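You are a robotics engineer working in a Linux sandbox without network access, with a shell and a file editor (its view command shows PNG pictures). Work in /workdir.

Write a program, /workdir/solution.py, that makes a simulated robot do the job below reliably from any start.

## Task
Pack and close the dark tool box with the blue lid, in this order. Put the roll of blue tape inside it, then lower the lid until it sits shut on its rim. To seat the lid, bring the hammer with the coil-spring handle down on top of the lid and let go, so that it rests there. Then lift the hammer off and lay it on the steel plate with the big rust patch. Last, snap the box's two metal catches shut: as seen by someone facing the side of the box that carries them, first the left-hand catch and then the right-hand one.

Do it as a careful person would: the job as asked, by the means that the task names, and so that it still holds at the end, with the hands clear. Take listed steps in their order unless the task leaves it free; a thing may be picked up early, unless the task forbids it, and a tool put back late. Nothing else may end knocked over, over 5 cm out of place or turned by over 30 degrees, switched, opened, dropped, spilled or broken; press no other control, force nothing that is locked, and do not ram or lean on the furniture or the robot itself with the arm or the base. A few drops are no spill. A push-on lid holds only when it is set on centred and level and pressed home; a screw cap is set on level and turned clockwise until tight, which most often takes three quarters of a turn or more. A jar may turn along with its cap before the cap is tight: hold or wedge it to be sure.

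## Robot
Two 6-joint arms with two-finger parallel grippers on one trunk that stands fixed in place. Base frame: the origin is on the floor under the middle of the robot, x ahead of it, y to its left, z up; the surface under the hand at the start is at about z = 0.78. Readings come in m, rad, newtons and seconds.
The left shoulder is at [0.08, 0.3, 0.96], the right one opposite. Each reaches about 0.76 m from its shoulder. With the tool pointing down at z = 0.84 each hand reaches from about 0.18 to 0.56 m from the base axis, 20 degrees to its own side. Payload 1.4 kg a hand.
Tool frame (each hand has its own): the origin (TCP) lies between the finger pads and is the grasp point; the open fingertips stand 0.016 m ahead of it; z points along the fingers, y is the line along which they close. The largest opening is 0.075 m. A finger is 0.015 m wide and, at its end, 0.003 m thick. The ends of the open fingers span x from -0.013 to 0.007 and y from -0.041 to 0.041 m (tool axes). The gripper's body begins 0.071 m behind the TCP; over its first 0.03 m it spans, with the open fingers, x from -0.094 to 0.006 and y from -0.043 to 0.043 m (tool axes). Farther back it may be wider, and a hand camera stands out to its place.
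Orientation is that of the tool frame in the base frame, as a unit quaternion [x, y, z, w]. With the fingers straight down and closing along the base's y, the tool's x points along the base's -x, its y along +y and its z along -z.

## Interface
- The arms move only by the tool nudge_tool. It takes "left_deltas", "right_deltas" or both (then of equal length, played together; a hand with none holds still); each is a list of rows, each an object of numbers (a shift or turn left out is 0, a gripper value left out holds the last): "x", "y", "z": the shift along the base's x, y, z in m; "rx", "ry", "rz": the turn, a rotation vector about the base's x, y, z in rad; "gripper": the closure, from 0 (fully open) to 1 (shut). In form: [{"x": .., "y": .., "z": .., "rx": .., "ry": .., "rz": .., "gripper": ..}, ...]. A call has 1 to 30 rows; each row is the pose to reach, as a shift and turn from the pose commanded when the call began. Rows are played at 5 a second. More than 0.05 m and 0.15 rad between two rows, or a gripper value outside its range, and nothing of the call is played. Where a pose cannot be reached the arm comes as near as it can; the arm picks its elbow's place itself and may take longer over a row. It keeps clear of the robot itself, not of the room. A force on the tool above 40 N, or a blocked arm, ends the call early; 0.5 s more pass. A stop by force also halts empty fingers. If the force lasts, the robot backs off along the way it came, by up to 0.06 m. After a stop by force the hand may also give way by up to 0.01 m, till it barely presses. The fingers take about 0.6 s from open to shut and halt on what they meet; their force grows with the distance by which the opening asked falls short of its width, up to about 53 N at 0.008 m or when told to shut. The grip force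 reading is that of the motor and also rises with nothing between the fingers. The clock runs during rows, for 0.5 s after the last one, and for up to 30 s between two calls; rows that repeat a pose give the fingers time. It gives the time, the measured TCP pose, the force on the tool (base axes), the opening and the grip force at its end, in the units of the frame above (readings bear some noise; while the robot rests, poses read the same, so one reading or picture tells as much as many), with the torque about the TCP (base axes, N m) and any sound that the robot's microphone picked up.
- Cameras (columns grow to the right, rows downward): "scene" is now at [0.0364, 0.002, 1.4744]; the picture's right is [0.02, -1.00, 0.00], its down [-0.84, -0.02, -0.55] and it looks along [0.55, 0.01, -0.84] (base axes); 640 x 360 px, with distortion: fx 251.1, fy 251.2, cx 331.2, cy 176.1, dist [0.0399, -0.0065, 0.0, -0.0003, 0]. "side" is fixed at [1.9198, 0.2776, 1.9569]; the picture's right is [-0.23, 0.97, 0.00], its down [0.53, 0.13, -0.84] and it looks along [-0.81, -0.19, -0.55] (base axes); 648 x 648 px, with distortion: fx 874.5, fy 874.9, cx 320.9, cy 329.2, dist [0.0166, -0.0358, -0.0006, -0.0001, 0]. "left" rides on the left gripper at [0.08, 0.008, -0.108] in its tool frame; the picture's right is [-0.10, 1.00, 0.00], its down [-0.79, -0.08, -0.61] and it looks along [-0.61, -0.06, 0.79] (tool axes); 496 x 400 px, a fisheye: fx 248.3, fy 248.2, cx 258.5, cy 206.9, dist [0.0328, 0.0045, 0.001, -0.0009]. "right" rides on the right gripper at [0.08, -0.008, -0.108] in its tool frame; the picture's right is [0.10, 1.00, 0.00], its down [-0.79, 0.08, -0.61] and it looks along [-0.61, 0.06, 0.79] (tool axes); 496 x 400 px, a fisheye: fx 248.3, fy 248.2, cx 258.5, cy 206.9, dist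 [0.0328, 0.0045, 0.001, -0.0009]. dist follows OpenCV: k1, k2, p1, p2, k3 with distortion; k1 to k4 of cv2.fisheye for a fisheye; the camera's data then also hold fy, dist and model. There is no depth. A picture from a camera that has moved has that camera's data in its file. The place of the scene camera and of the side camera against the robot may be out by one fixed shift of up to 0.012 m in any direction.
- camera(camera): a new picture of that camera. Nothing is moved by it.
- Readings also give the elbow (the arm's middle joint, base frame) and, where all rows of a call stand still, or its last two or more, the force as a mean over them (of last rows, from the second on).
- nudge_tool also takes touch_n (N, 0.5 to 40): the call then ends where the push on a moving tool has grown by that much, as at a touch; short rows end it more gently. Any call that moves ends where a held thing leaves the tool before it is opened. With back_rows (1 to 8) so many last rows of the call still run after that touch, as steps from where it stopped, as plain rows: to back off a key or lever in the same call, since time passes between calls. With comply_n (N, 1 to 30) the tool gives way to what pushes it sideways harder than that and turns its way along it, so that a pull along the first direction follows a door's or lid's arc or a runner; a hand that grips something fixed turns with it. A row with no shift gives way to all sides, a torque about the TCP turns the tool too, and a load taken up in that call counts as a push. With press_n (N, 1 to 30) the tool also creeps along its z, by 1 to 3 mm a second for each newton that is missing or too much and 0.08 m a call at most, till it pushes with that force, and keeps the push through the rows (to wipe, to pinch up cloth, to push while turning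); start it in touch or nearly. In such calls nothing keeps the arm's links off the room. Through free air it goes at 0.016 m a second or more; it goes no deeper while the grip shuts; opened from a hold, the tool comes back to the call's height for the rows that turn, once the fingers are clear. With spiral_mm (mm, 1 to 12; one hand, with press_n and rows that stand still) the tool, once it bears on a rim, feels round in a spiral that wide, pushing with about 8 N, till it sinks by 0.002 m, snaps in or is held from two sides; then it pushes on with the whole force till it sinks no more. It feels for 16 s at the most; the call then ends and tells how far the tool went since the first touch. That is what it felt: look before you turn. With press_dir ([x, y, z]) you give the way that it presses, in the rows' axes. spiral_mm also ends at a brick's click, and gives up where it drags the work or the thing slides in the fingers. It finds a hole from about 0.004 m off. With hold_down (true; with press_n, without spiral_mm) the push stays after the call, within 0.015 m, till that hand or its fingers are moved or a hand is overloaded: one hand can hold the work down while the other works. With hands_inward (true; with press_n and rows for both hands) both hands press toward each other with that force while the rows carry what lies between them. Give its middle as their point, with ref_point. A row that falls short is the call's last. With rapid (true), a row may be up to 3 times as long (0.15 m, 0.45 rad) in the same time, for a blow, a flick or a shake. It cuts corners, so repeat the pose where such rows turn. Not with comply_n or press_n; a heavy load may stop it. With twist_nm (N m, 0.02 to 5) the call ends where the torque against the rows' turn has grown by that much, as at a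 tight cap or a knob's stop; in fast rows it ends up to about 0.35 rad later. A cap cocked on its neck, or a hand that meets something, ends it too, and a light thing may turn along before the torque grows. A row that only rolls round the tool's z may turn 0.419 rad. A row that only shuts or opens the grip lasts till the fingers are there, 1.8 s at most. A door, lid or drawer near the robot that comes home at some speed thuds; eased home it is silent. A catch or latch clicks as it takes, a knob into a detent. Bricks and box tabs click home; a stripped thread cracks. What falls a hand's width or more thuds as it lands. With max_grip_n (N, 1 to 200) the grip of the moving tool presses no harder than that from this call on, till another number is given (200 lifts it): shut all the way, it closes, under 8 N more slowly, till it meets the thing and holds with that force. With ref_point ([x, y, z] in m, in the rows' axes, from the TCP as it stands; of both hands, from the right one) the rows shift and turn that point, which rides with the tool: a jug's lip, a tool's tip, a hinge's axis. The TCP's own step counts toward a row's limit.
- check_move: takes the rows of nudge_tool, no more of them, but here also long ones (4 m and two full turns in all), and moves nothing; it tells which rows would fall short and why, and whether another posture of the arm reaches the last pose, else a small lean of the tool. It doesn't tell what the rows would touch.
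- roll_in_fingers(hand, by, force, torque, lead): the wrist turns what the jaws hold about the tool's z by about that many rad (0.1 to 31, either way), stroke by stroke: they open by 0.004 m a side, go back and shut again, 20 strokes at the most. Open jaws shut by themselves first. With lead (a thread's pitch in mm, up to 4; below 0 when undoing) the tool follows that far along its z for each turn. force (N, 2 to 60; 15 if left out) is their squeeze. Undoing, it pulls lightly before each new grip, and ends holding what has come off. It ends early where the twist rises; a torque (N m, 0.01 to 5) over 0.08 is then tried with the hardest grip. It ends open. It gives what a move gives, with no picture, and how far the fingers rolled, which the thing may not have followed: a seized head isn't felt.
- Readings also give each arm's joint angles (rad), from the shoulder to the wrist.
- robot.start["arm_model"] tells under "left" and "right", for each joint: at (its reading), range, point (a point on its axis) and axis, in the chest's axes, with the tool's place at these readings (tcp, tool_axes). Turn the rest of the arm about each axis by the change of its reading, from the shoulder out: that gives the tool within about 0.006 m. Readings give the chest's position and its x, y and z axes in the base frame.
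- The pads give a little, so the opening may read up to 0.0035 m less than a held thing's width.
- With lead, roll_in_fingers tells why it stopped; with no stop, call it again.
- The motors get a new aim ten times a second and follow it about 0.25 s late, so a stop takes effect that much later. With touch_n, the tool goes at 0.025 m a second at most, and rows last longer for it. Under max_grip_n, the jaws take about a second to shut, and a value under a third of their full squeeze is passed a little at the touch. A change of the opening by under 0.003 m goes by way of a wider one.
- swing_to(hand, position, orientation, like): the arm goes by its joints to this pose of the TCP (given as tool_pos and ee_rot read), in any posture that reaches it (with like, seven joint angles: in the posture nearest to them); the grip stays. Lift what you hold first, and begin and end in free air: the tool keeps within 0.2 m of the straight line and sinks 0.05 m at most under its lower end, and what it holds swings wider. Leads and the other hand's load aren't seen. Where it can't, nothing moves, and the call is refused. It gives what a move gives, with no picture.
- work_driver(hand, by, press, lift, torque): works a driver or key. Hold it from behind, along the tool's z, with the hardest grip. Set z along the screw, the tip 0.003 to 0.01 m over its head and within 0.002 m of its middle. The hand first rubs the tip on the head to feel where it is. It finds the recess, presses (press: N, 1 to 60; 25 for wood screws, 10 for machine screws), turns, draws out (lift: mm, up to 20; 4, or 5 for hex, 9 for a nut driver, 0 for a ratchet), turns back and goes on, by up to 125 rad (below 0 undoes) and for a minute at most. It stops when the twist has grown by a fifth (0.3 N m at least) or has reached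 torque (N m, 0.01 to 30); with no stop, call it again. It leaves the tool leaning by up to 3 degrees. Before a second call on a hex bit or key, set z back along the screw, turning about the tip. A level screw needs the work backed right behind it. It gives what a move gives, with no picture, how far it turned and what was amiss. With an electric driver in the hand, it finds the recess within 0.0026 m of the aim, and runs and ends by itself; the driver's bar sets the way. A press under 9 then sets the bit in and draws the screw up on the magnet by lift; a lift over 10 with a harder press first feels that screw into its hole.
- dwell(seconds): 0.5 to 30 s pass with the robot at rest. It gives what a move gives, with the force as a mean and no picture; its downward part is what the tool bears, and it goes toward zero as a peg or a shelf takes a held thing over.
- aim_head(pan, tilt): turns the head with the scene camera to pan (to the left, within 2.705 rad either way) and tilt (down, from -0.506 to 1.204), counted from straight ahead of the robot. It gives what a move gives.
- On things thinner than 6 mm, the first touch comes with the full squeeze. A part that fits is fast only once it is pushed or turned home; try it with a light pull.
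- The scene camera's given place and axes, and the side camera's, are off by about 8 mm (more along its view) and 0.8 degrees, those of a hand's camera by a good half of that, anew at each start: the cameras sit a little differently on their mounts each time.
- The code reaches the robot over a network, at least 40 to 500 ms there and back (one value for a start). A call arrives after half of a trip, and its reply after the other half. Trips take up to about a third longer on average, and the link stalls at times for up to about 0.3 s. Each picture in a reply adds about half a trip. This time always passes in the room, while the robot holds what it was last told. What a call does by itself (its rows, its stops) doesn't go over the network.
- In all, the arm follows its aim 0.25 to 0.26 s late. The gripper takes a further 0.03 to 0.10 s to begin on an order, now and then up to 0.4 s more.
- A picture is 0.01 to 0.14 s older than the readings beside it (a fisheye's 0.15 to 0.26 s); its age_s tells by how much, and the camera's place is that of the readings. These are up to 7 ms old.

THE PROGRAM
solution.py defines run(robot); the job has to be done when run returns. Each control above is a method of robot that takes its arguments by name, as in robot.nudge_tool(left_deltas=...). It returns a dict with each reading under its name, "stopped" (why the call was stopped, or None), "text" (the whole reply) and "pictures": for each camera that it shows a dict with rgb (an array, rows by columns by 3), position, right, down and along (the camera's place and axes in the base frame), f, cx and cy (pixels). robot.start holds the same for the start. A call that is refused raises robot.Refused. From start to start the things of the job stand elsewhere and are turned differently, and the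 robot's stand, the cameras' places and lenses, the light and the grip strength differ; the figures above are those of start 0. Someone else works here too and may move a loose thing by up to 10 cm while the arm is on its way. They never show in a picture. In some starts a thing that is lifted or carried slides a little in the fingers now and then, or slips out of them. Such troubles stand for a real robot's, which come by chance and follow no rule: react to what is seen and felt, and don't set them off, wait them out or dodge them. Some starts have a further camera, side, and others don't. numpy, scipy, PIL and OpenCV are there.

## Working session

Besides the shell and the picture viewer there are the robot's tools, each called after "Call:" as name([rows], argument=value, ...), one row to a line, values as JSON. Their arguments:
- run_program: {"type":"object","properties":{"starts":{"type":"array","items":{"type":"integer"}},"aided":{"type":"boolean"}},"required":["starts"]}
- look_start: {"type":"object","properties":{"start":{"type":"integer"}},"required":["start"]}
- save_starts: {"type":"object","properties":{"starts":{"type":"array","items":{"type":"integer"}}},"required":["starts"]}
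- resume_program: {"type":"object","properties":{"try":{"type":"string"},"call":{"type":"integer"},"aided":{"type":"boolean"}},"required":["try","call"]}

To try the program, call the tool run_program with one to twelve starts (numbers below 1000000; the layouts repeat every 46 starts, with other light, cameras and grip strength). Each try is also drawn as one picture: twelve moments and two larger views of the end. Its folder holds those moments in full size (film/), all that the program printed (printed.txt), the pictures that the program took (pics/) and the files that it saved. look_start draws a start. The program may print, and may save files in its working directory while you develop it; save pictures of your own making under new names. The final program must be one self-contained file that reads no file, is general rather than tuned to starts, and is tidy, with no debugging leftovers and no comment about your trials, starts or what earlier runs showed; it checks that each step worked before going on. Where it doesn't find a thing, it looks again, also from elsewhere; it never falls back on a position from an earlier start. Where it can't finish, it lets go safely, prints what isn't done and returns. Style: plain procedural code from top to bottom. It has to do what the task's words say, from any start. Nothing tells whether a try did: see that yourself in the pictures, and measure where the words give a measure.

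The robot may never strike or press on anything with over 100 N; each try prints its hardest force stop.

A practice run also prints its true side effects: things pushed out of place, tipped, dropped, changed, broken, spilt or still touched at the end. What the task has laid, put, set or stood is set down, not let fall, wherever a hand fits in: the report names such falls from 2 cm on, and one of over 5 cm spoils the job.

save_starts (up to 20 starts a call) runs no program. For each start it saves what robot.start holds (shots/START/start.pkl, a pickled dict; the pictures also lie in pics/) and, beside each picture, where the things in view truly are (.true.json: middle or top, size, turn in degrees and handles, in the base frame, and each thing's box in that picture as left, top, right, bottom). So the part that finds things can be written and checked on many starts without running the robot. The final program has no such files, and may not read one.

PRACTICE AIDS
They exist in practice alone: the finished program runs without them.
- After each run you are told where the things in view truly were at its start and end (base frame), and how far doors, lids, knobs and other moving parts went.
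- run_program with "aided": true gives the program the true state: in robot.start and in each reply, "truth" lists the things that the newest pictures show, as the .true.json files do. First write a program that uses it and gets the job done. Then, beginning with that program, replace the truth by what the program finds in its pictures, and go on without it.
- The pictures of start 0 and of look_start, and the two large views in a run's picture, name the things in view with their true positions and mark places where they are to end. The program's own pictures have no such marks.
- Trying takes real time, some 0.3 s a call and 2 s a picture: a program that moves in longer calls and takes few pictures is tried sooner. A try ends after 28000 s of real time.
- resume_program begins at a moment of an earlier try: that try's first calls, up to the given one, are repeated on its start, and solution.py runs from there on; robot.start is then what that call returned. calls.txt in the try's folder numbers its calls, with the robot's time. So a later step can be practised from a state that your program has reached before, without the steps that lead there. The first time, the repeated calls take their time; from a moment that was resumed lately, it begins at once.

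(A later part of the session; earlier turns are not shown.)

View /workdir/dev/m0.png

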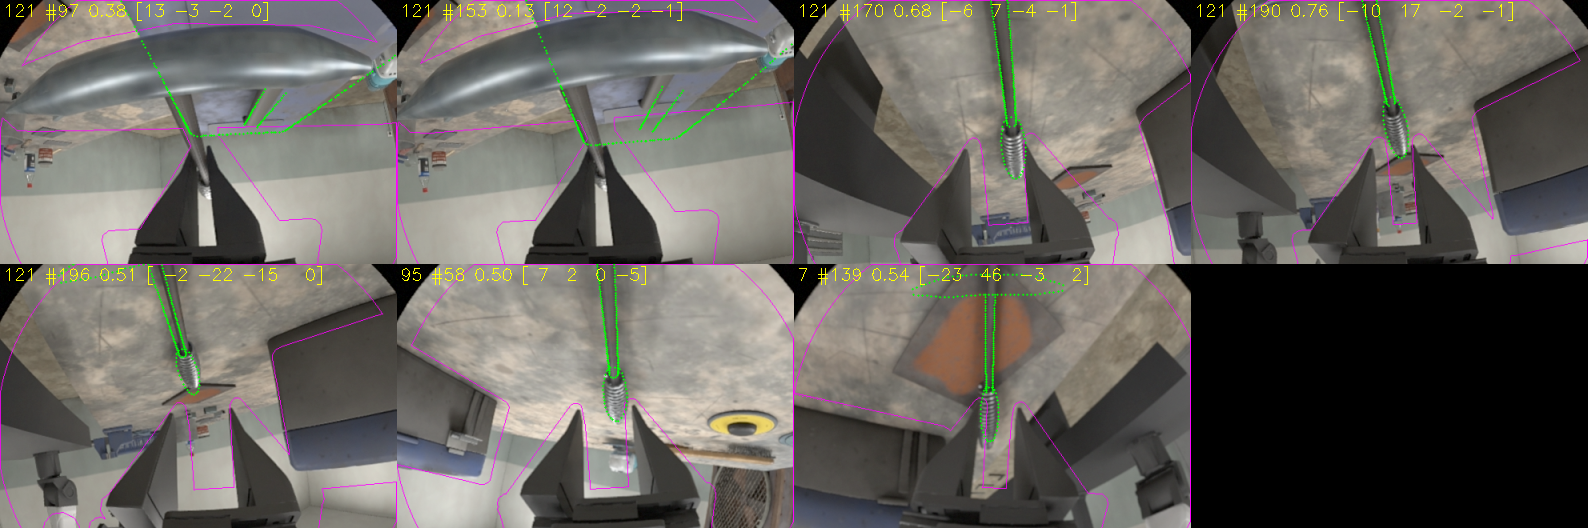

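```bash
cd /workdir/dev; wc -l src/*.py; cat src/10_head.py src/20_arm.py src/50_motion.py
```

```text
  145 src/10_head.py
  102 src/20_arm.py
  174 src/30_pictures.py
  251 src/35_things.py
  198 src/50_motion.py
  226 src/60_plans.py
   87 src/70_finding.py
  228 src/80_steps.py
 1411 total
"""Pack the tool box, shut its lid, seat the lid with the hammer, lay the hammer on the rusty plate, snap the catches.

A thing's pose is (x, y, z, yaw) in the base frame, z being the height of what it stands on. The box's own x runs along
its length, away from the robot, and its y points to the side with the catches. All that is known of the room is kept
in one dict, `w`.
"""
import itertools
from functools import partial

import cv2
import numpy as np
from scipy.spatial import ConvexHull
from scipy.spatial.transform import Rotation

# The things of the job, in m and rad.
BENCH = 0.78
CLUTTER_TOP = BENCH + 0.05
BOX_HALF = np.array([0.199, 0.102])
BOX_HEIGHT = 0.123
BOX_FLOOR = 0.004
HINGE = np.array([0.0, -0.106, 0.124])
LID_OPEN, LID_AJAR = np.radians([105, 84])
LID_HEIGHT, LID_BEVEL = 0.054, 0.006
BAR = np.array([0.0, 0.106, 0.069])               # middle of the lid's carrying bar, from the hinge
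BAR_HALF = np.array([0.07, 0.011])
CATCH_PIVOTS = {"left": np.array([0.112, 0.111, 0.102]), "right": np.array([-0.112, 0.111, 0.102])}
CATCH_WIDTH = 0.04
TAPE_OUTER, TAPE_CORE, TAPE_INNER, TAPE_HEIGHT = 0.056, 0.041, 0.038, 0.025
HEAD_AT, HEAD_HALF, HEAD_RADIUS = 0.133, 0.066, 0.009    # along the hammer from its middle, towards the head
COIL_FROM, COIL_TO, COIL_RADIUS = -0.142, -0.008, 0.0145
SHAFT_RADIUS, SHAFT_HEIGHT, HAMMER_SLOPE = 0.0042, 0.012, 0.03
BALANCE_AT = 0.036
PLATE_HALF, PLATE_HEIGHT = np.array([0.08, 0.06]), 0.008

# The robot.
HANDS = ("left", "right")
ARM_ROOT = {"left": np.array([0.06, 0.3, 0.96]), "right": np.array([0.06, -0.3, 0.96])}
STAND, STAND_HALF = np.array([0.04, 0, 0.85]), np.array([0.12, 0.42, 0.042])
ROOT_OFFSET, UPPER_ARM, FOREARM, FOREARM_KINK, WRIST_LINK, PALM, CRANK = 0.02, 0.264, 0.2523, 0.24, 0.074, 0.1663, 0.044
JOINT_LOW = np.array([-2.5, -1.53, 0.0, -1.536, -1.53, -2.06])
JOINT_HIGH = np.array([2.5, 2.05, 3.05, 1.536, 1.53, 2.06])
PARKED = {"left": np.array([0.95, -0.25, 1.9, 1.05, 0, 0]), "right": np.array([-0.95, -0.25, 1.9, 1.05, 0, 0])}
FULL_OPENING = 0.075
HAND_BIAS = 0.006                                 # how much farther across the bench a hand reads than it is
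FINGERTIP = 0.016
CAMERA = np.array([0.087, 0, -0.117])
HOLD_LOW, HOLD_HIGH = [-1, -0.3, -0.6, 0.005], [1, 0.85, 0.6, 0.07]
STANDOFF = 0.06
OPENING = {"tape": 0.05, "hammer": 0.04}          # of the fingers on their way to a thing
THICKNESS = {"tape": 0.018, "hammer": 0.009}      # as the fingers read it
CATCH_STROKE = np.array([[0, 23, -30], [0, 23, 4], [0, 19, 17], [0, 12, 26], [0, 1, 31]]) / 1000     # from its pivot
TURNING_STROKE = np.array([[-170, 110, 60], [-170, 60, 60]]) / 1000       # into the front wall, by its near corner
FINGER_CORNERS = [(0.005, 0.001, 0.016), (-0.01, 0.001, 0.016), (0.005, 0.0, -0.07), (0.005, 0.026, -0.066),
                  (-0.09, 0.0, -0.066), (-0.09, 0.024, -0.066)]

X, Y, Z = np.eye(3)
DOWN = np.diag([-1.0, 1.0, -1.0])                 # the tool with its fingers down and its camera towards -x


class Unfinished(Exception):
    """A step can't be done."""


# ---------------------------------------------------------------- geometry

def turn(axis, angle):
    """Rotation matrices about one axis of the frame (0, 1 or 2), for any shape of angle."""
    angle = np.asarray(angle, float)
    i, j = (axis + 1) % 3, (axis + 2) % 3
    rot = np.zeros(angle.shape + (3, 3))
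    rot[..., axis, axis] = 1
    rot[..., i, i] = rot[..., j, j] = np.cos(angle)
    rot[..., j, i] = np.sin(angle)
    rot[..., i, j] = -np.sin(angle)
    return rot


def apply(rot, vector):
    return np.einsum("...ij,...j->...i", rot, vector)


def to_base(pose, point):
    """A point of a thing's own frame, in the base frame."""
    return pose[..., :3] + apply(turn(2, pose[..., 3]), point)


def within(pose, place):
    """A pose given in a thing's own frame, in the base frame."""
    return np.concatenate([to_base(pose, place[..., :3]), pose[3] + place[..., 3:]], -1)


def to_own(pose, point):
    return apply(turn(2, -pose[..., 3]), point - pose[..., :3])


def on_lid(angle, point):
    """A point of the lid (counted from the hinge), in the box's frame."""
    return HINGE + apply(turn(0, angle), point)


def length(vector):
    return np.sqrt(np.einsum("...i,...i->...", vector, vector))


def unit(vector):
    return vector / (length(vector)[..., None] + 1e-12)


def excess(value):
    return np.maximum(value, 0)


def wrap(angle):
    return (angle + np.pi) % (2 * np.pi) - np.pi


def stack(*parts):
    return np.stack(np.broadcast_arrays(*parts), -1).astype(float)


def ring(radius, height, count=24):
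    angle = np.linspace(0, 2 * np.pi, count, endpoint=False)
    return stack(radius * np.cos(angle), radius * np.sin(angle), height)


def minimise(cost, low, high, size=60, rounds=40, first=600, guess=None):
    """Differential evolution within bounds; cost maps rows of parameters to their costs. Gives the best row and cost."""
    rng = np.random.default_rng(0)
    low, high = np.asarray(low, float), np.asarray(high, float)
    rows = rng.uniform(low, high, (first, len(low)))
    if guess is not None:
        rows[0] = np.clip(guess, low, high)
    costs = np.concatenate([cost(rows[i:i + 300]) for i in range(0, first, 300)])
    keep = np.argsort(costs)[:size]
    rows, costs = rows[keep], costs[keep]
    for _ in range(rounds):
        leaders = np.argsort(costs)[rng.integers(0, max(size // 6, 2), size)]
        step = rng.uniform(0.35, 0.85, (size, 1))
        trial = rows + step * (rows[leaders] - rows + rows[rng.permutation(size)] - rows[rng.permutation(size)])
        trial = np.clip(np.where(rng.random(rows.shape) < 0.9, trial, rows), low, high)
        new = cost(trial)
        better = new < costs
        rows[better], costs[better] = trial[better], new[better]
    return rows[costs.argmin()], costs.min()


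# ---------------------------------------------------------------- the arms

def arm_frames(hand, q):
    """Places of the joints and pose of the tool for joint angles q, which are counted alike for both arms."""
    out = stack(np.cos(q[..., 0]), np.sin(q[..., 0]), 0)
    side = stack(-np.sin(q[..., 0]), np.cos(q[..., 0]), 0)

    def heading(angle):
        return np.sin(angle)[..., None] * out + np.cos(angle)[..., None] * Z

    pitch = np.cumsum(q[..., 1:4], -1)
    shoulder = ARM_ROOT[hand] + ROOT_OFFSET * out
    elbow = shoulder + UPPER_ARM * heading(pitch[..., 0])
    knuckle = elbow + FOREARM * heading(pitch[..., 1] - FOREARM_KINK)
    wrist = knuckle + WRIST_LINK * heading(pitch[..., 2])
    outer = heading(pitch[..., 2] - np.pi / 2)
    along = np.cos(q[..., 4:5]) * heading(pitch[..., 2]) + np.sin(q[..., 4:5]) * side
    rot = np.stack([-outer, np.cross(outer, along), along], -1) @ turn(2, q[..., 5])
    tcp = wrist + apply(rot, np.array([CRANK, 0, PALM]))
    return {"shoulder": shoulder, "elbow": elbow, "crest": elbow + 0.06 * heading(pitch[..., 1] - np.pi / 2),
            "knuckle": knuckle, "wrist": wrist, "motor": wrist + 0.065 * outer, "tcp": tcp, "rot": rot}


def joint_angles(hand, tcp, rot):
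    """Joint angles for poses of the tool, and the reach that the arm has to spare there (below 0: too far)."""
    wrist = tcp - apply(rot, np.array([CRANK, 0, PALM])) - ARM_ROOT[hand]
    swing = np.arctan2(wrist[..., 1], wrist[..., 0])
    local = turn(2, -swing) @ rot
    yaw = np.arcsin(np.clip(local[..., 1, 2], -1, 1))
    pitch = np.arctan2(local[..., 0, 2], local[..., 2, 2]) % (2 * np.pi)
    inner = stack(np.cos(pitch), 0, -np.sin(pitch))
    roll = np.arctan2(-np.sum(local[..., 1] * inner, -1), np.sum(local[..., 0] * inner, -1))
    out = np.hypot(wrist[..., 0], wrist[..., 1]) - ROOT_OFFSET - WRIST_LINK * np.sin(pitch)
    up = wrist[..., 2] - WRIST_LINK * np.cos(pitch)
    span = np.hypot(out, up)
    bend = np.arccos(np.clip((span ** 2 - UPPER_ARM ** 2 - FOREARM ** 2) / (2 * UPPER_ARM * FOREARM), -1, 1))
    lift = np.arctan2(out, up) - np.arctan2(FOREARM * np.sin(bend), UPPER_ARM + FOREARM * np.cos(bend))
    elbow = bend + FOREARM_KINK
    return stack(swing, lift, elbow, pitch - lift - elbow, yaw, roll), UPPER_ARM + FOREARM - span


def finger_balls(opening):
    """The two fingers as balls (x, y, z, radius) in the tool's frame."""
    one = np.array([[-0.003, 0.001, 0.009, 0.007], [-0.008, 0.002, -0.007, 0.010], [-0.004, 0.006, -0.03, 0.011],
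                    [-0.028, 0.003, -0.028, 0.009], [-0.005, 0.011, -0.058, 0.013], [-0.033, 0.011, -0.056, 0.013],
                    [-0.058, 0.010, -0.058, 0.012], [-0.086, 0.011, -0.067, 0.012]]) + [0, opening / 2, 0, 0]
    return np.vstack([one, one * [1, -1, 1, 1]])


def tool_balls(opening):
    """Fingers, the gripper's body, and the camera on its stalk."""
    plate = [[x, y, -0.086, 0.017] for x in (-0.008, -0.044, -0.08) for y in (-0.029, 0.029)]
    barrel = [[-CRANK, 0, -0.115, 0.031], [-CRANK, 0, -0.148, 0.031], [-0.086, 0, -0.112, 0.02]]
    camera = [[0.087, 0, -0.117, 0.022], [0.05, 0, -0.12, 0.012], [0.015, 0, -0.12, 0.012]]
    return np.vstack([finger_balls(opening), plate, barrel, camera])


def arm_balls(hand, q, balls):
    """Centres and radii of the whole arm as balls: first those that ride with the tool, then the links."""
    f = arm_frames(hand, q)
    tool = f["tcp"][..., None, :] + balls[:, :3] @ np.swapaxes(f["rot"], -1, -2)
    links = [f["wrist"], f["motor"], f["knuckle"], f["elbow"], f["crest"]]
    links += [f["crest"] + k * (f["knuckle"] - f["crest"]) for k in (0.2, 0.4, 0.6, 0.8)]
    links += [f["shoulder"] + k * (f["elbow"] - f["shoulder"]) for k in (0.4, 0.6, 0.8)]
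    radii = np.r_[balls[:, 3], 0.038, 0.046, 0.042, 0.046, [0.04] * 8]
    return np.concatenate([tool, np.stack(links, -2)], -2), radii


def hammer_line():
    """Five points each along the hammer's coil, shaft and head."""
    return np.r_[stack(np.linspace(COIL_FROM, COIL_TO - 0.02, 5), 0, SHAFT_HEIGHT),
                 stack(np.linspace(COIL_TO - 0.01, HEAD_AT, 5), 0, SHAFT_HEIGHT),
                 stack(HEAD_AT, np.linspace(-HEAD_HALF, HEAD_HALF, 5), HEAD_RADIUS)]


def load_balls(w, hand):
    """What a hand holds, as groups of balls in its tool's frame."""
    if w["held"] is None or w["held"][0] != hand:
        return []
    _, name, (point, rot) = w["held"]
    if name == "tape":
        groups = [(ring(0.045, TAPE_HEIGHT / 2, 10), 0.02)]
    else:
        groups = zip(np.split(hammer_line(), [5, 10]), (COIL_RADIUS + 0.003, SHAFT_RADIUS + 0.003, HEAD_RADIUS + 0.005))
    return [np.c_[(own - point) @ rot, np.full(len(own), radius)] for own, radius in groups]


def tool_pose(w, hand):
    reading = w["reading"]
    return np.array(reading[hand + "_tool_pos"]), Rotation.from_quat(reading[hand + "_ee_rot"]).as_matrix()


def joints_now(w, hand):
    swing, lift, _, elbow, pitch, yaw, roll = w["reading"][hand + "_joint angles"]
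    mirror = -1 if hand == "left" else 1
    return np.array([mirror * swing, lift, elbow, pitch, mirror * (np.pi / 2 - yaw), mirror * roll])


def opening_now(w, hand):
    return w["reading"][hand + "_width"]


# ---------------------------------------------------------------- keeping clear

def block(pose, middle, half, rot=np.eye(3)):
    """An obstacle given in a thing's own frame, as (centre, axes, half size) in the base frame."""
    return to_base(pose, np.asarray(middle, float)), turn(2, pose[3]) @ rot, np.asarray(half, float)


def box_blocks(w, lid):
    """The box with its lid at an angle, hollow while it is open, and its catches."""
    pose, (long, wide), high = w["box"], BOX_HALF + 0.002, BOX_HEIGHT / 2
    if lid > 1.0:
        blocks = [block(pose, [side * (long - 0.002), 0, high], [0.002, wide, high]) for side in (-1, 1)]
        blocks += [block(pose, [0, side * (wide - 0.002), high], [long, 0.002, high]) for side in (-1, 1)]
    else:
        blocks = [block(pose, [0, 0, high], [long, wide, high])]
    blocks.append(block(pose, on_lid(lid, [0, 0.106, LID_HEIGHT / 2]), [long, wide, LID_HEIGHT / 2], turn(0, lid)))
    blocks.append(block(pose, on_lid(lid, BAR - [0, 0, 0.005]), [0.082, 0.01, 0.011], turn(0, lid)))
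    for side in w["open catches"]:
        blocks.append(block(pose, CATCH_PIVOTS[side] + [0, 0.021, -0.001], [CATCH_WIDTH / 2, 0.027, 0.006]))
    return blocks


def hammer_blocks(pose):
    return [block(pose, [0, 0, COIL_RADIUS], [0.142, COIL_RADIUS, COIL_RADIUS]),
            block(pose, [HEAD_AT, 0, HEAD_RADIUS], [HEAD_RADIUS, HEAD_HALF, HEAD_RADIUS])]


def obstacles(w, without=()):
    """All that the arms must keep clear of, but for the bench top."""
    blocks = [block(np.zeros(4), STAND, STAND_HALF), block(np.zeros(4), [-0.04, 0, 1.2], [0.03, 0.03, 0.35])]
    if w["box"] is None:
        blocks.append(block(np.zeros(4), [0.7, 0, BENCH], [0.4, 0.4, 0.33]))
    elif "box" not in without:
        blocks += box_blocks(w, w["lid"])
    if w["tape"] is not None and "tape" not in without:
        blocks.append(block(w["tape"], [0, 0, TAPE_HEIGHT / 2], [0.05, 0.05, TAPE_HEIGHT / 2]))
    if w["hammer"] is not None and "hammer" not in without:
        blocks += hammer_blocks(w["hammer"])
    return blocks


def distance_to(blocks, points):
    """Signed distance from points to the nearest block."""
    flat = np.ascontiguousarray(points.reshape(-1, 3).T, np.float32)
    nearest = np.full(flat.shape[1], 9, np.float32)
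    for centre, axes, half in blocks:
        out = np.abs(axes.T.astype(np.float32) @ flat - (centre @ axes).astype(np.float32)[:, None])
        out -= half.astype(np.float32)[:, None]
        beyond = excess(out)
        nearest = np.minimum(nearest, np.sqrt((beyond * beyond).sum(0)) + np.minimum(out.max(0), 0))
    return nearest.reshape(points.shape[:-1])


def room(w, hand, q):
    """The free distance round each ball of an arm and its load. The box, which is easily pushed, gets a wider berth."""
    centres, radii = arm_balls(hand, q, np.vstack([tool_balls(opening_now(w, hand)), *load_balls(w, hand)]))
    free = np.minimum(distance_to(obstacles(w, [w["held"] and w["held"][1]]), centres), centres[..., 2] - CLUTTER_TOP)
    if w["box"] is not None:
        free = np.minimum(free, distance_to(box_blocks(w, w["lid"]), centres) - 0.025)
    return free - radii


def joint_strain(q, slack=0.06):
    return np.sum(excess(JOINT_LOW + slack - q) + excess(q - JOINT_HIGH + slack), -1)


def awkwardness(hand, tcp, rot, balls, blocks, doubt=0.0):
    """About 0 where the arm takes a pose with reach and room to spare, and over 1 where that is in doubt.

    The nearer a part is to the fingertips, the better its place is known and the less room it needs. Height above the
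    bench is welcome too, for what else may lie there.
    """
    q, spare = joint_angles(hand, tcp, rot)
    centres, radii = arm_balls(hand, q, balls)
    height = centres[..., 2] - BENCH - radii
    free = np.minimum(distance_to(blocks, centres) - radii - doubt, height)
    back = np.r_[length(balls[:, :3]), np.full(12, 0.17)]
    lacking = np.max(np.clip(0.2 * back - 0.012, -0.01, 0.022) * np.where(back < 0.16, 0.8, 1) - free, -1)
    body = back > 0.06
    return (100 * excess(lacking) + 12 * joint_strain(q) + 100 * excess(0.012 - spare)
            + 0.3 * np.exp(-excess(free[..., body].min(-1)) / 0.02) + 0.3 * np.exp(-excess(height[..., body].min(-1)) / 0.03)
            + 0.3 * np.exp(-excess(spare) / 0.02))


def plan_path(w, hand, start, goal):
    """A smooth way in joint angles that stays clear of the obstacles and above the clutter on the bench."""
    t = (1 - np.cos(np.linspace(0, np.pi, 28)))[:, None] / 2
    ends = room(w, hand, np.array([start, goal]))

    def curve(bends, t):
        first, second = bends[:, None, :6], bends[:, None, 6:]
        return start + t * (goal - start) + 6.75 * t * (1 - t) * ((1 - t) * first + t * second)

    def lack(q):
        tcp = arm_frames(hand, q)["tcp"]
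        wanted = np.minimum(ends[0] - 0.003 + 0.25 * length(tcp - tcp[:, :1])[..., None],
                            ends[1] - 0.003 + 0.25 * length(tcp - tcp[:, -1:])[..., None])
        short = np.minimum(wanted, 0.03) - room(w, hand, q)
        allowed = np.maximum(joint_strain(start, 0.03), joint_strain(goal, 0.03))
        straight = excess(min(start[2], goal[2], 0.5) - q[..., 2])
        return excess(short.max(-1)) + 0.1 * (excess(joint_strain(q, 0.03) - allowed) + straight)

    def cost(bends):
        q = curve(bends, t)
        short = lack(q)
        return length(np.diff(q, axis=1) * [2, 2, 1.5, 1, 1, 0.7]).sum(-1) + 200 * short.max(-1) + 15 * short.sum(-1)

    bends = np.zeros(12)
    for width in (0.45, 1.0):
        if lack(curve(bends[None], t)).max() > (0.002 if width < 1 else 0.008):
            bends = minimise(cost, np.full(12, -width), np.full(12, width), 50, 50, 300, guess=bends)[0]
    if lack(curve(bends[None], t)).max() > 0.03:
        raise Unfinished("no clear way for the %s hand" % hand)
    return curve(bends[None], np.linspace(0, 1, 120)[:, None])[0]


# ---------------------------------------------------------------- moving

def nudge(w, hand, rows, **options):
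    w["reading"] = w["robot"].nudge_tool(**{hand + "_deltas": rows}, **options)
    w["heard"] += w["reading"].get("heard") or ""
    if w["reading"]["stopped"]:
        raise Unfinished("the %s hand was stopped: %s" % (hand, w["reading"]["stopped"]))


def follow(w, hand, tcps, rots, speed):
    """Play a path of tool poses that begins where the hand is, easing in and out."""
    turns = Rotation.from_matrix(rots[1:] @ np.swapaxes(rots[:-1], 1, 2))
    pace = np.maximum(length(np.diff(tcps, axis=0)) / (speed / 5), turns.magnitude() / min(speed * 0.6 + 0.02, 0.125))
    ticks = np.r_[0, np.cumsum(pace + 1e-9)]
    steps = np.ones(int(ticks[-1]) + 3)
    steps[[0, -1]] = 0.4
    where = np.interp(np.cumsum(steps) / steps.sum() * ticks[-1], ticks, np.arange(len(ticks)))
    index = np.minimum(where.astype(int), len(tcps) - 2)
    part = (where - index)[:, None]
    points = tcps[index] + part * (tcps[index + 1] - tcps[index])
    poses = Rotation.from_rotvec(part * turns[index].as_rotvec()) * Rotation.from_matrix(rots[index])
    origin, facing = tcps[0], Rotation.from_matrix(rots[0])
    for chunk in np.array_split(np.arange(len(points)), (len(points) + 29) // 30):
        deltas = np.c_[points[chunk] - origin, (poses[chunk] * facing.inv()).as_rotvec()]
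        nudge(w, hand, [dict(zip(("x", "y", "z", "rx", "ry", "rz"), row)) for row in deltas.tolist()])
        origin, facing = points[chunk[-1]], poses[chunk[-1]]


def slide(w, hand, tcp, rot, speed=0.1, tolerance=1.0):
    """Move the tool in a straight line. Its soft joints fall short, so it is sent on till it is within a tolerance."""
    for _ in range(3):
        here, facing = tool_pose(w, hand)
        follow(w, hand, np.array([here, tcp]), np.array([facing, rot]), speed)
        if length(tool_pose(w, hand)[0] - tcp) < tolerance:
            break


def press(w, hand, force, seconds):
    """Creep down for a time, with no more than a force. Gives the tool's height then."""
    nudge(w, hand, [{}] * round(5 * seconds), press_n=force, press_dir=[0, 0, -1])
    return tool_pose(w, hand)[0][2]


def touch_down(w, hand, force, expected):
    """Sink until the tool bears on something. Gives how far above the expected height that is."""
    height = press(w, hand, force, 1.6)
    while height > expected - 0.03:
        before, height = height, press(w, hand, force, 1.0)
        if before - height < 0.002:
            break
    return height - expected


def grip(w, hand, opening, force=200):
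    """Move the fingers to an opening and give the one that they reach."""
    nudge(w, hand, [{"gripper": float(np.clip(1 - opening / FULL_OPENING, 0, 1))}], max_grip_n=force)
    return opening_now(w, hand)


def travel(w, hand, goal):
    """Take an arm, and what it holds, to joint angles by a clear way."""
    path = plan_path(w, hand, joints_now(w, hand), np.clip(goal, JOINT_LOW + 0.02, JOINT_HIGH - 0.02))
    frames = arm_frames(hand, path)
    follow(w, hand, frames["tcp"], frames["rot"], 0.22)


def parked(w, hand):
    return np.abs(joints_now(w, hand) - PARKED[hand]).max() < 0.25


def park(w, *hands):
    """Draw arms back to their own sides, high above the bench and out of the head camera's way."""
    for hand in hands:
        if not parked(w, hand):
            travel(w, hand, PARKED[hand])


def go(w, hand, tcp, rot):
    """Take one hand to a pose, with the other out of its way."""
    park(w, *(other for other in HANDS if other != hand))
    travel(w, hand, joint_angles(hand, tcp, rot)[0])
```

```bash
cd /workdir/dev; cat src/60_plans.py
```

```text
# ---------------------------------------------------------------- choosing grips and places

def astride(heading, pitch, tilt):
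    """The tool with its fingers on either side of a level bar: pitched towards the bar's heading, tilted about it."""
    return turn(2, heading) @ turn(0, tilt) @ turn(1, -pitch) @ DOWN


def hold_of(name, choice):
    """The tool's place and axes in a loose thing's own frame, with the fingertips down on what the thing lies on.

    The choice for the tape holds side, pitch and heading; for the hammer it holds side, pitch, tilt and place.
    """
    side = np.where(choice[..., 0] < 0, -1, 1)
    if name == "tape":
        rot = astride(choice[..., 2], choice[..., 1], 0.0)
        return side[..., None] * (TAPE_OUTER + TAPE_INNER) / 2 * rot[..., 1] + 0.017 * Z, rot
    rot = astride(np.where(side < 0, np.pi, 0), choice[..., 1], choice[..., 2])
    return stack(choice[..., 3], 0, SHAFT_HEIGHT) - (0.005 + 0.006 * np.abs(choice[..., 2:3])) * rot[..., 2], rot


def tool_at(pose, hold):
    return to_base(pose, hold[0]), turn(2, pose[..., 3]) @ hold[1]


def backed_off(hand, tcp, rot):
    """The tool's pose once it is drawn out along its fingers, and somewhat upward."""
    return raised(hand, tcp - 0.04 * rot[:, 2], rot, 0.05)


def level_with(tcp, rot, by):
    """A point behind the tool at the same height."""
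    return tcp - by * unit(rot[..., 2] * [1, 1, 0])


def over_box(w, pose, margin=0.0):
    return np.all(np.abs(to_own(w["box"], pose[..., :3])[..., :2]) < BOX_HALF + margin, -1)


def headroom(w, pose):
    """How far a thing at a pose is lifted before it is carried: off the lid, out of the box, or off the bench."""
    return np.where(pose[..., 2] > BENCH + BOX_HEIGHT, 0.065, np.where(over_box(w, pose), BOX_HEIGHT + 0.03, 0.085))


def poised(w, hand, pose, hold):
    """The tool's pose at full headroom over a hold on a thing."""
    return raised(hand, *tool_at(pose, hold), headroom(w, pose))


def raised(hand, tcp, rot, rise):
    """A pose of the tool above another. Higher up it leans away from the shoulder, which eases the reach."""
    rise = np.asarray(rise)[..., None]
    axis = unit(np.cross(tcp - ARM_ROOT[hand], Z))
    lean = 2.2 * excess(rise - 0.025) * axis
    return tcp + rise * Z, Rotation.from_rotvec(lean.reshape(-1, 3)).as_matrix().reshape(lean.shape + (3,)) @ rot


def visit_cost(w, hand, pose, hold, blocks, opening):
    """How awkward it is to come down to a hold on a thing at a pose. The top is reached before the hand has looked."""
    tcp, rot = tool_at(pose, hold)
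    rises = np.array([[0.0], [0.025], [0.06], [1.0]]).clip(0, headroom(w, pose))
    doubts = np.array([0, 0, 0, 0.012])[:, None, None]
    return awkwardness(hand, *raised(hand, tcp, rot, rises), tool_balls(opening), blocks, doubts).max(0)


def hammer_hold_cost(choice):
    """Near the point of balance, with the camera well clear of the coil or the head, and little tilt."""
    point, rot = hold_of("hammer", choice)
    gap = distance_to(hammer_blocks(np.zeros(4)), point + apply(rot, CAMERA)) - 0.022
    return (100 * excess(0.012 - gap) + 30 * excess(0.028 - gap) + 0.3 * ((choice[:, 3] - BALANCE_AT) / 0.025) ** 2
            + 1.5 * choice[:, 2] ** 2 + 0.2 * choice[:, 1] ** 2)


def plan_tape(w):
    """The hand, its grip on the wall of the roll, and the roll's place in the box."""
    blocks = obstacles(w, ["tape"])
    walls = [(centre, axes, half + 0.005) for centre, axes, half in box_blocks(w, w["lid"])]

    def place(rows):
        return stack(rows[..., 3], rows[..., 4], BOX_FLOOR, rows[..., 5] - rows[..., 2])

    def cost(rows):
        hold = hold_of("tape", rows)
        return (visit_cost(w, hand, w["tape"], hold, blocks, OPENING["tape"]) + 0.2 * rows[:, 1] ** 2 + 5 * np.abs(rows[:, 4])
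                + visit_cost(w, hand, within(w["box"], place(rows)), hold, walls, 0.036))

    plans = []
    for hand, side in itertools.product(HANDS, (-1, 1)):
        row, value = minimise(cost, [side, -0.45, -3.6, -0.12, -0.025, -2.4], [side, 0.8, 3.6, 0.1, 0.025, 2.4], 60, 60, 1800)
        plans.append((value, hand, hold_of("tape", row), place(row), hold_of("tape", row)))
    return min(plans, key=lambda plan: plan[0])


def balanced_on(x, y, z, yaw):
    """The hammer's pose with its point of balance over a point."""
    return stack(x - BALANCE_AT * np.cos(yaw), y - BALANCE_AT * np.sin(yaw), z, yaw)


def unsteadiness(pose):
    """0 where the hammer, at a pose in the box's frame, has head and coil well on the lid and keeps off the bar."""
    def beyond(points, margin):
        own = to_base(pose[:, None], np.array(points, float))[..., :2]
        return excess(np.abs(own) - (BOX_HALF - margin)).sum((1, 2))

    bar = block(np.zeros(4), [0, 0, 0], [0.083, BAR_HALF[1], 1])
    gap = distance_to([bar], to_base(pose[:, None], hammer_line())).min(1)
    bearing, ends = [[HEAD_AT, 0, 0], [-0.04, 0, 0]], [[COIL_FROM, 0, 0], [HEAD_AT, -0.04, 0], [HEAD_AT, 0.04, 0]]
    return 100 * beyond(bearing, 0.02) + 15 * beyond(bearing, 0.04) + 3 * beyond(ends, 0.01) + 100 * excess(0.032 - gap)


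def plan_carry(w, hand, support, low, high, level, place_cost, then=None):
    """A hand's grip on the hammer, and the hammer's place (within bounds, at a level) in the frame of a support.

    The hammer may be set down rolled a little. If another hand is to take it on from there, that must be easy too.
    """
    blocks = obstacles(w, ["hammer"])

    def place(rows):
        return balanced_on(rows[..., 0], rows[..., 1], level, rows[..., 2])

    def rolled(rows):
        return hold_of("hammer", rows[..., 4:8] + stack(0, 0, rows[..., 3], 0))

    def cost(rows):
        goal = within(support, place(rows))
        total = (visit_cost(w, hand, w["hammer"], hold_of("hammer", rows[:, 4:8]), blocks, OPENING["hammer"])
                 + visit_cost(w, hand, goal, rolled(rows), blocks, 0.025)
                 + hammer_hold_cost(rows[:, 4:8]) + 2 * np.abs(rows[:, 3]) + place_cost(place(rows)))
        if then is not None:
            total += visit_cost(w, then, goal, hold_of("hammer", rows[:, 8:]), blocks, OPENING["hammer"])
            total += hammer_hold_cost(rows[:, 8:])
        return total

    holds = 1 if then is None else 2
    plans = [minimise(cost, [*low, yaw - 0.9, -0.25] + holds * HOLD_LOW, [*high, yaw + 0.9, 0.25] + holds * HOLD_HIGH,
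                      50, 45 * holds, 1200) for yaw in np.radians([0, 90, 180, 270])]
    row, value = min(plans, key=lambda plan: plan[1])
    return value, hand, hold_of("hammer", row[4:8]), place(row), rolled(row)


def crowding(w, pose, clutter):
    """How near the hammer, at a pose, comes to the box and to other things on the bench."""
    parts = to_base(pose[:, None], hammer_line())
    return 50 * excess(0.055 - distance_to(obstacles(w, ["hammer"]), parts).min(1)) + 1.5 * clutter(parts).max(1)


def plan_seating(w):
    """The hammer's way onto the lid, to a place where the right hand can take it."""
    nearest = min(length(w["hammer"][:3] - ARM_ROOT[hand]) for hand in HANDS)
    plans = [plan_carry(w, hand, w["box"], [-0.18, -0.08], [0.0, 0.08], BOX_HEIGHT + LID_HEIGHT, unsteadiness,
                        "right" if hand == "left" else None)
             for hand in HANDS if length(w["hammer"][:3] - ARM_ROOT[hand]) < max(0.6, nearest + 0.01)]
    return min(plans, key=lambda plan: plan[0])


def plan_relay(w, clutter):
    """The hammer's way to a place beside the box where the right hand can take it, within the bench as it is known."""
    sides = ConvexHull(np.vstack([w["bench"], to_base(w["hammer"], hammer_line()), to_base(w["box"], body_solid())])[:, :2])

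    def place_cost(place):
        goal = within(w["box"], place)
        bearing = to_base(goal[:, None], stack([HEAD_AT, -0.08], 0, 0))[..., :2]
        outside = (bearing @ sides.equations[:, :2].T + sides.equations[:, 2]).max((1, 2))
        return crowding(w, goal, clutter) + 100 * excess(outside + 0.01)

    return plan_carry(w, "left", w["box"], [-0.45, -0.1], [-0.1, 0.35], 0.0, place_cost, "right")


def plan_laying(w, clutter):
    """The hammer's way onto the plate, with its middle and its point of balance near the plate's, by choice lengthwise."""
    def place_cost(place):
        off = length(to_base(place, 0.7 * BALANCE_AT * X)[:, :2])
        return crowding(w, within(w["plate"], place), clutter) + 0.4 * np.sin(place[:, 3]) ** 4 + 30 * off

    return plan_carry(w, "right", w["plate"], [-0.012, -0.012], [0.012, 0.012], PLATE_HEIGHT, place_cost)


def lid_grip(box, angle, choice):
    """The tool's pose on the lid's bar. A choice holds the place along it, pitch, and tilt when open, ajar and shut."""
    shares = [np.interp(angle, [0, 0.7, LID_AJAR, LID_OPEN], knots) for knots in ([0, 0, 0, 1], [0, 0, 1, 0], [1, 0, 0, 0])]
    tcp = to_base(box, on_lid(angle, BAR + stack(choice[..., 0], 0, 0)))
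    return tcp, astride(box[3], choice[..., 1], angle + choice[..., 2:] @ shares)


def plan_lid(w):
    """The right hand's grip on the bar, for the whole way down."""
    balls, others = tool_balls(0.045)[16:], obstacles(w, ["box"])
    stations = [(w["lid"], STANDOFF), (w["lid"], 0), (LID_AJAR, 0), (1.05, 0), (0.7, 0), (0.35, 0), (0, 0)]

    def cost(choices):
        costs = []
        for angle, back in stations:
            tcp, rot = lid_grip(w["box"], angle, choices)
            costs.append(awkwardness("right", tcp - back * rot[..., 2], rot, balls, box_blocks(w, angle) + others))
        return np.max(costs, 0) + np.mean(costs, 0) + choices[:, 2:] ** 2 @ [0.8, 5, 2]

    return minimise(cost, [-0.045, 0, -0.8, -0.4, -0.1], [0.03, 0.85, 0.1, 0.2, 0.8], 40, 35, 300)


def push_poses(box, stroke, choice):
    """The tool's places, from a standoff on, and its axes, for its shut fingertips to follow points of the box's frame.

    A choice holds a shift along the box, and the tool's heading, dip and roll.
    """
    shift, heading, dip, roll = choice.T
    rot = turn(2, box[3] + heading) @ turn(1, dip - np.pi / 2) @ DOWN @ turn(2, roll)
    tcps = [to_base(box, point + stack(shift, 0, 0)) - apply(rot, np.array([-0.002, 0, 0.011])) for point in stroke]
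    return np.array([level_with(tcps[0], rot, STANDOFF)] + tcps), rot


def plan_push(w, stroke, pushed):
    """The left hand's posture for a stroke. Once the stroke has begun, the obstacles are those of `pushed`."""
    before, balls = obstacles(w), tool_balls(0.0)

    def cost(choices):
        tcps, rot = push_poses(w["box"], stroke, choices)
        costs = np.r_[awkwardness("left", tcps[:2], rot, balls, before), awkwardness("left", tcps[2:5], rot, balls, pushed)]
        return costs.max(0) + 2 * excess(choices[:, 2] - 0.35) + 0.4 * (1 + np.sin(choices[:, 1])) - 20 * choices[:, 0]

    return minimise(cost, [-0.012, -1.7, -0.1, -2.0], [0.0, 0.0, 0.7, 2.0], 50, 50, 1200)


def plan_catch(w, side):
    flipped = {**w, "open catches": [other for other in w["open catches"] if other != side]}
    return plan_push(w, CATCH_PIVOTS[side] + CATCH_STROKE, obstacles(flipped))
```

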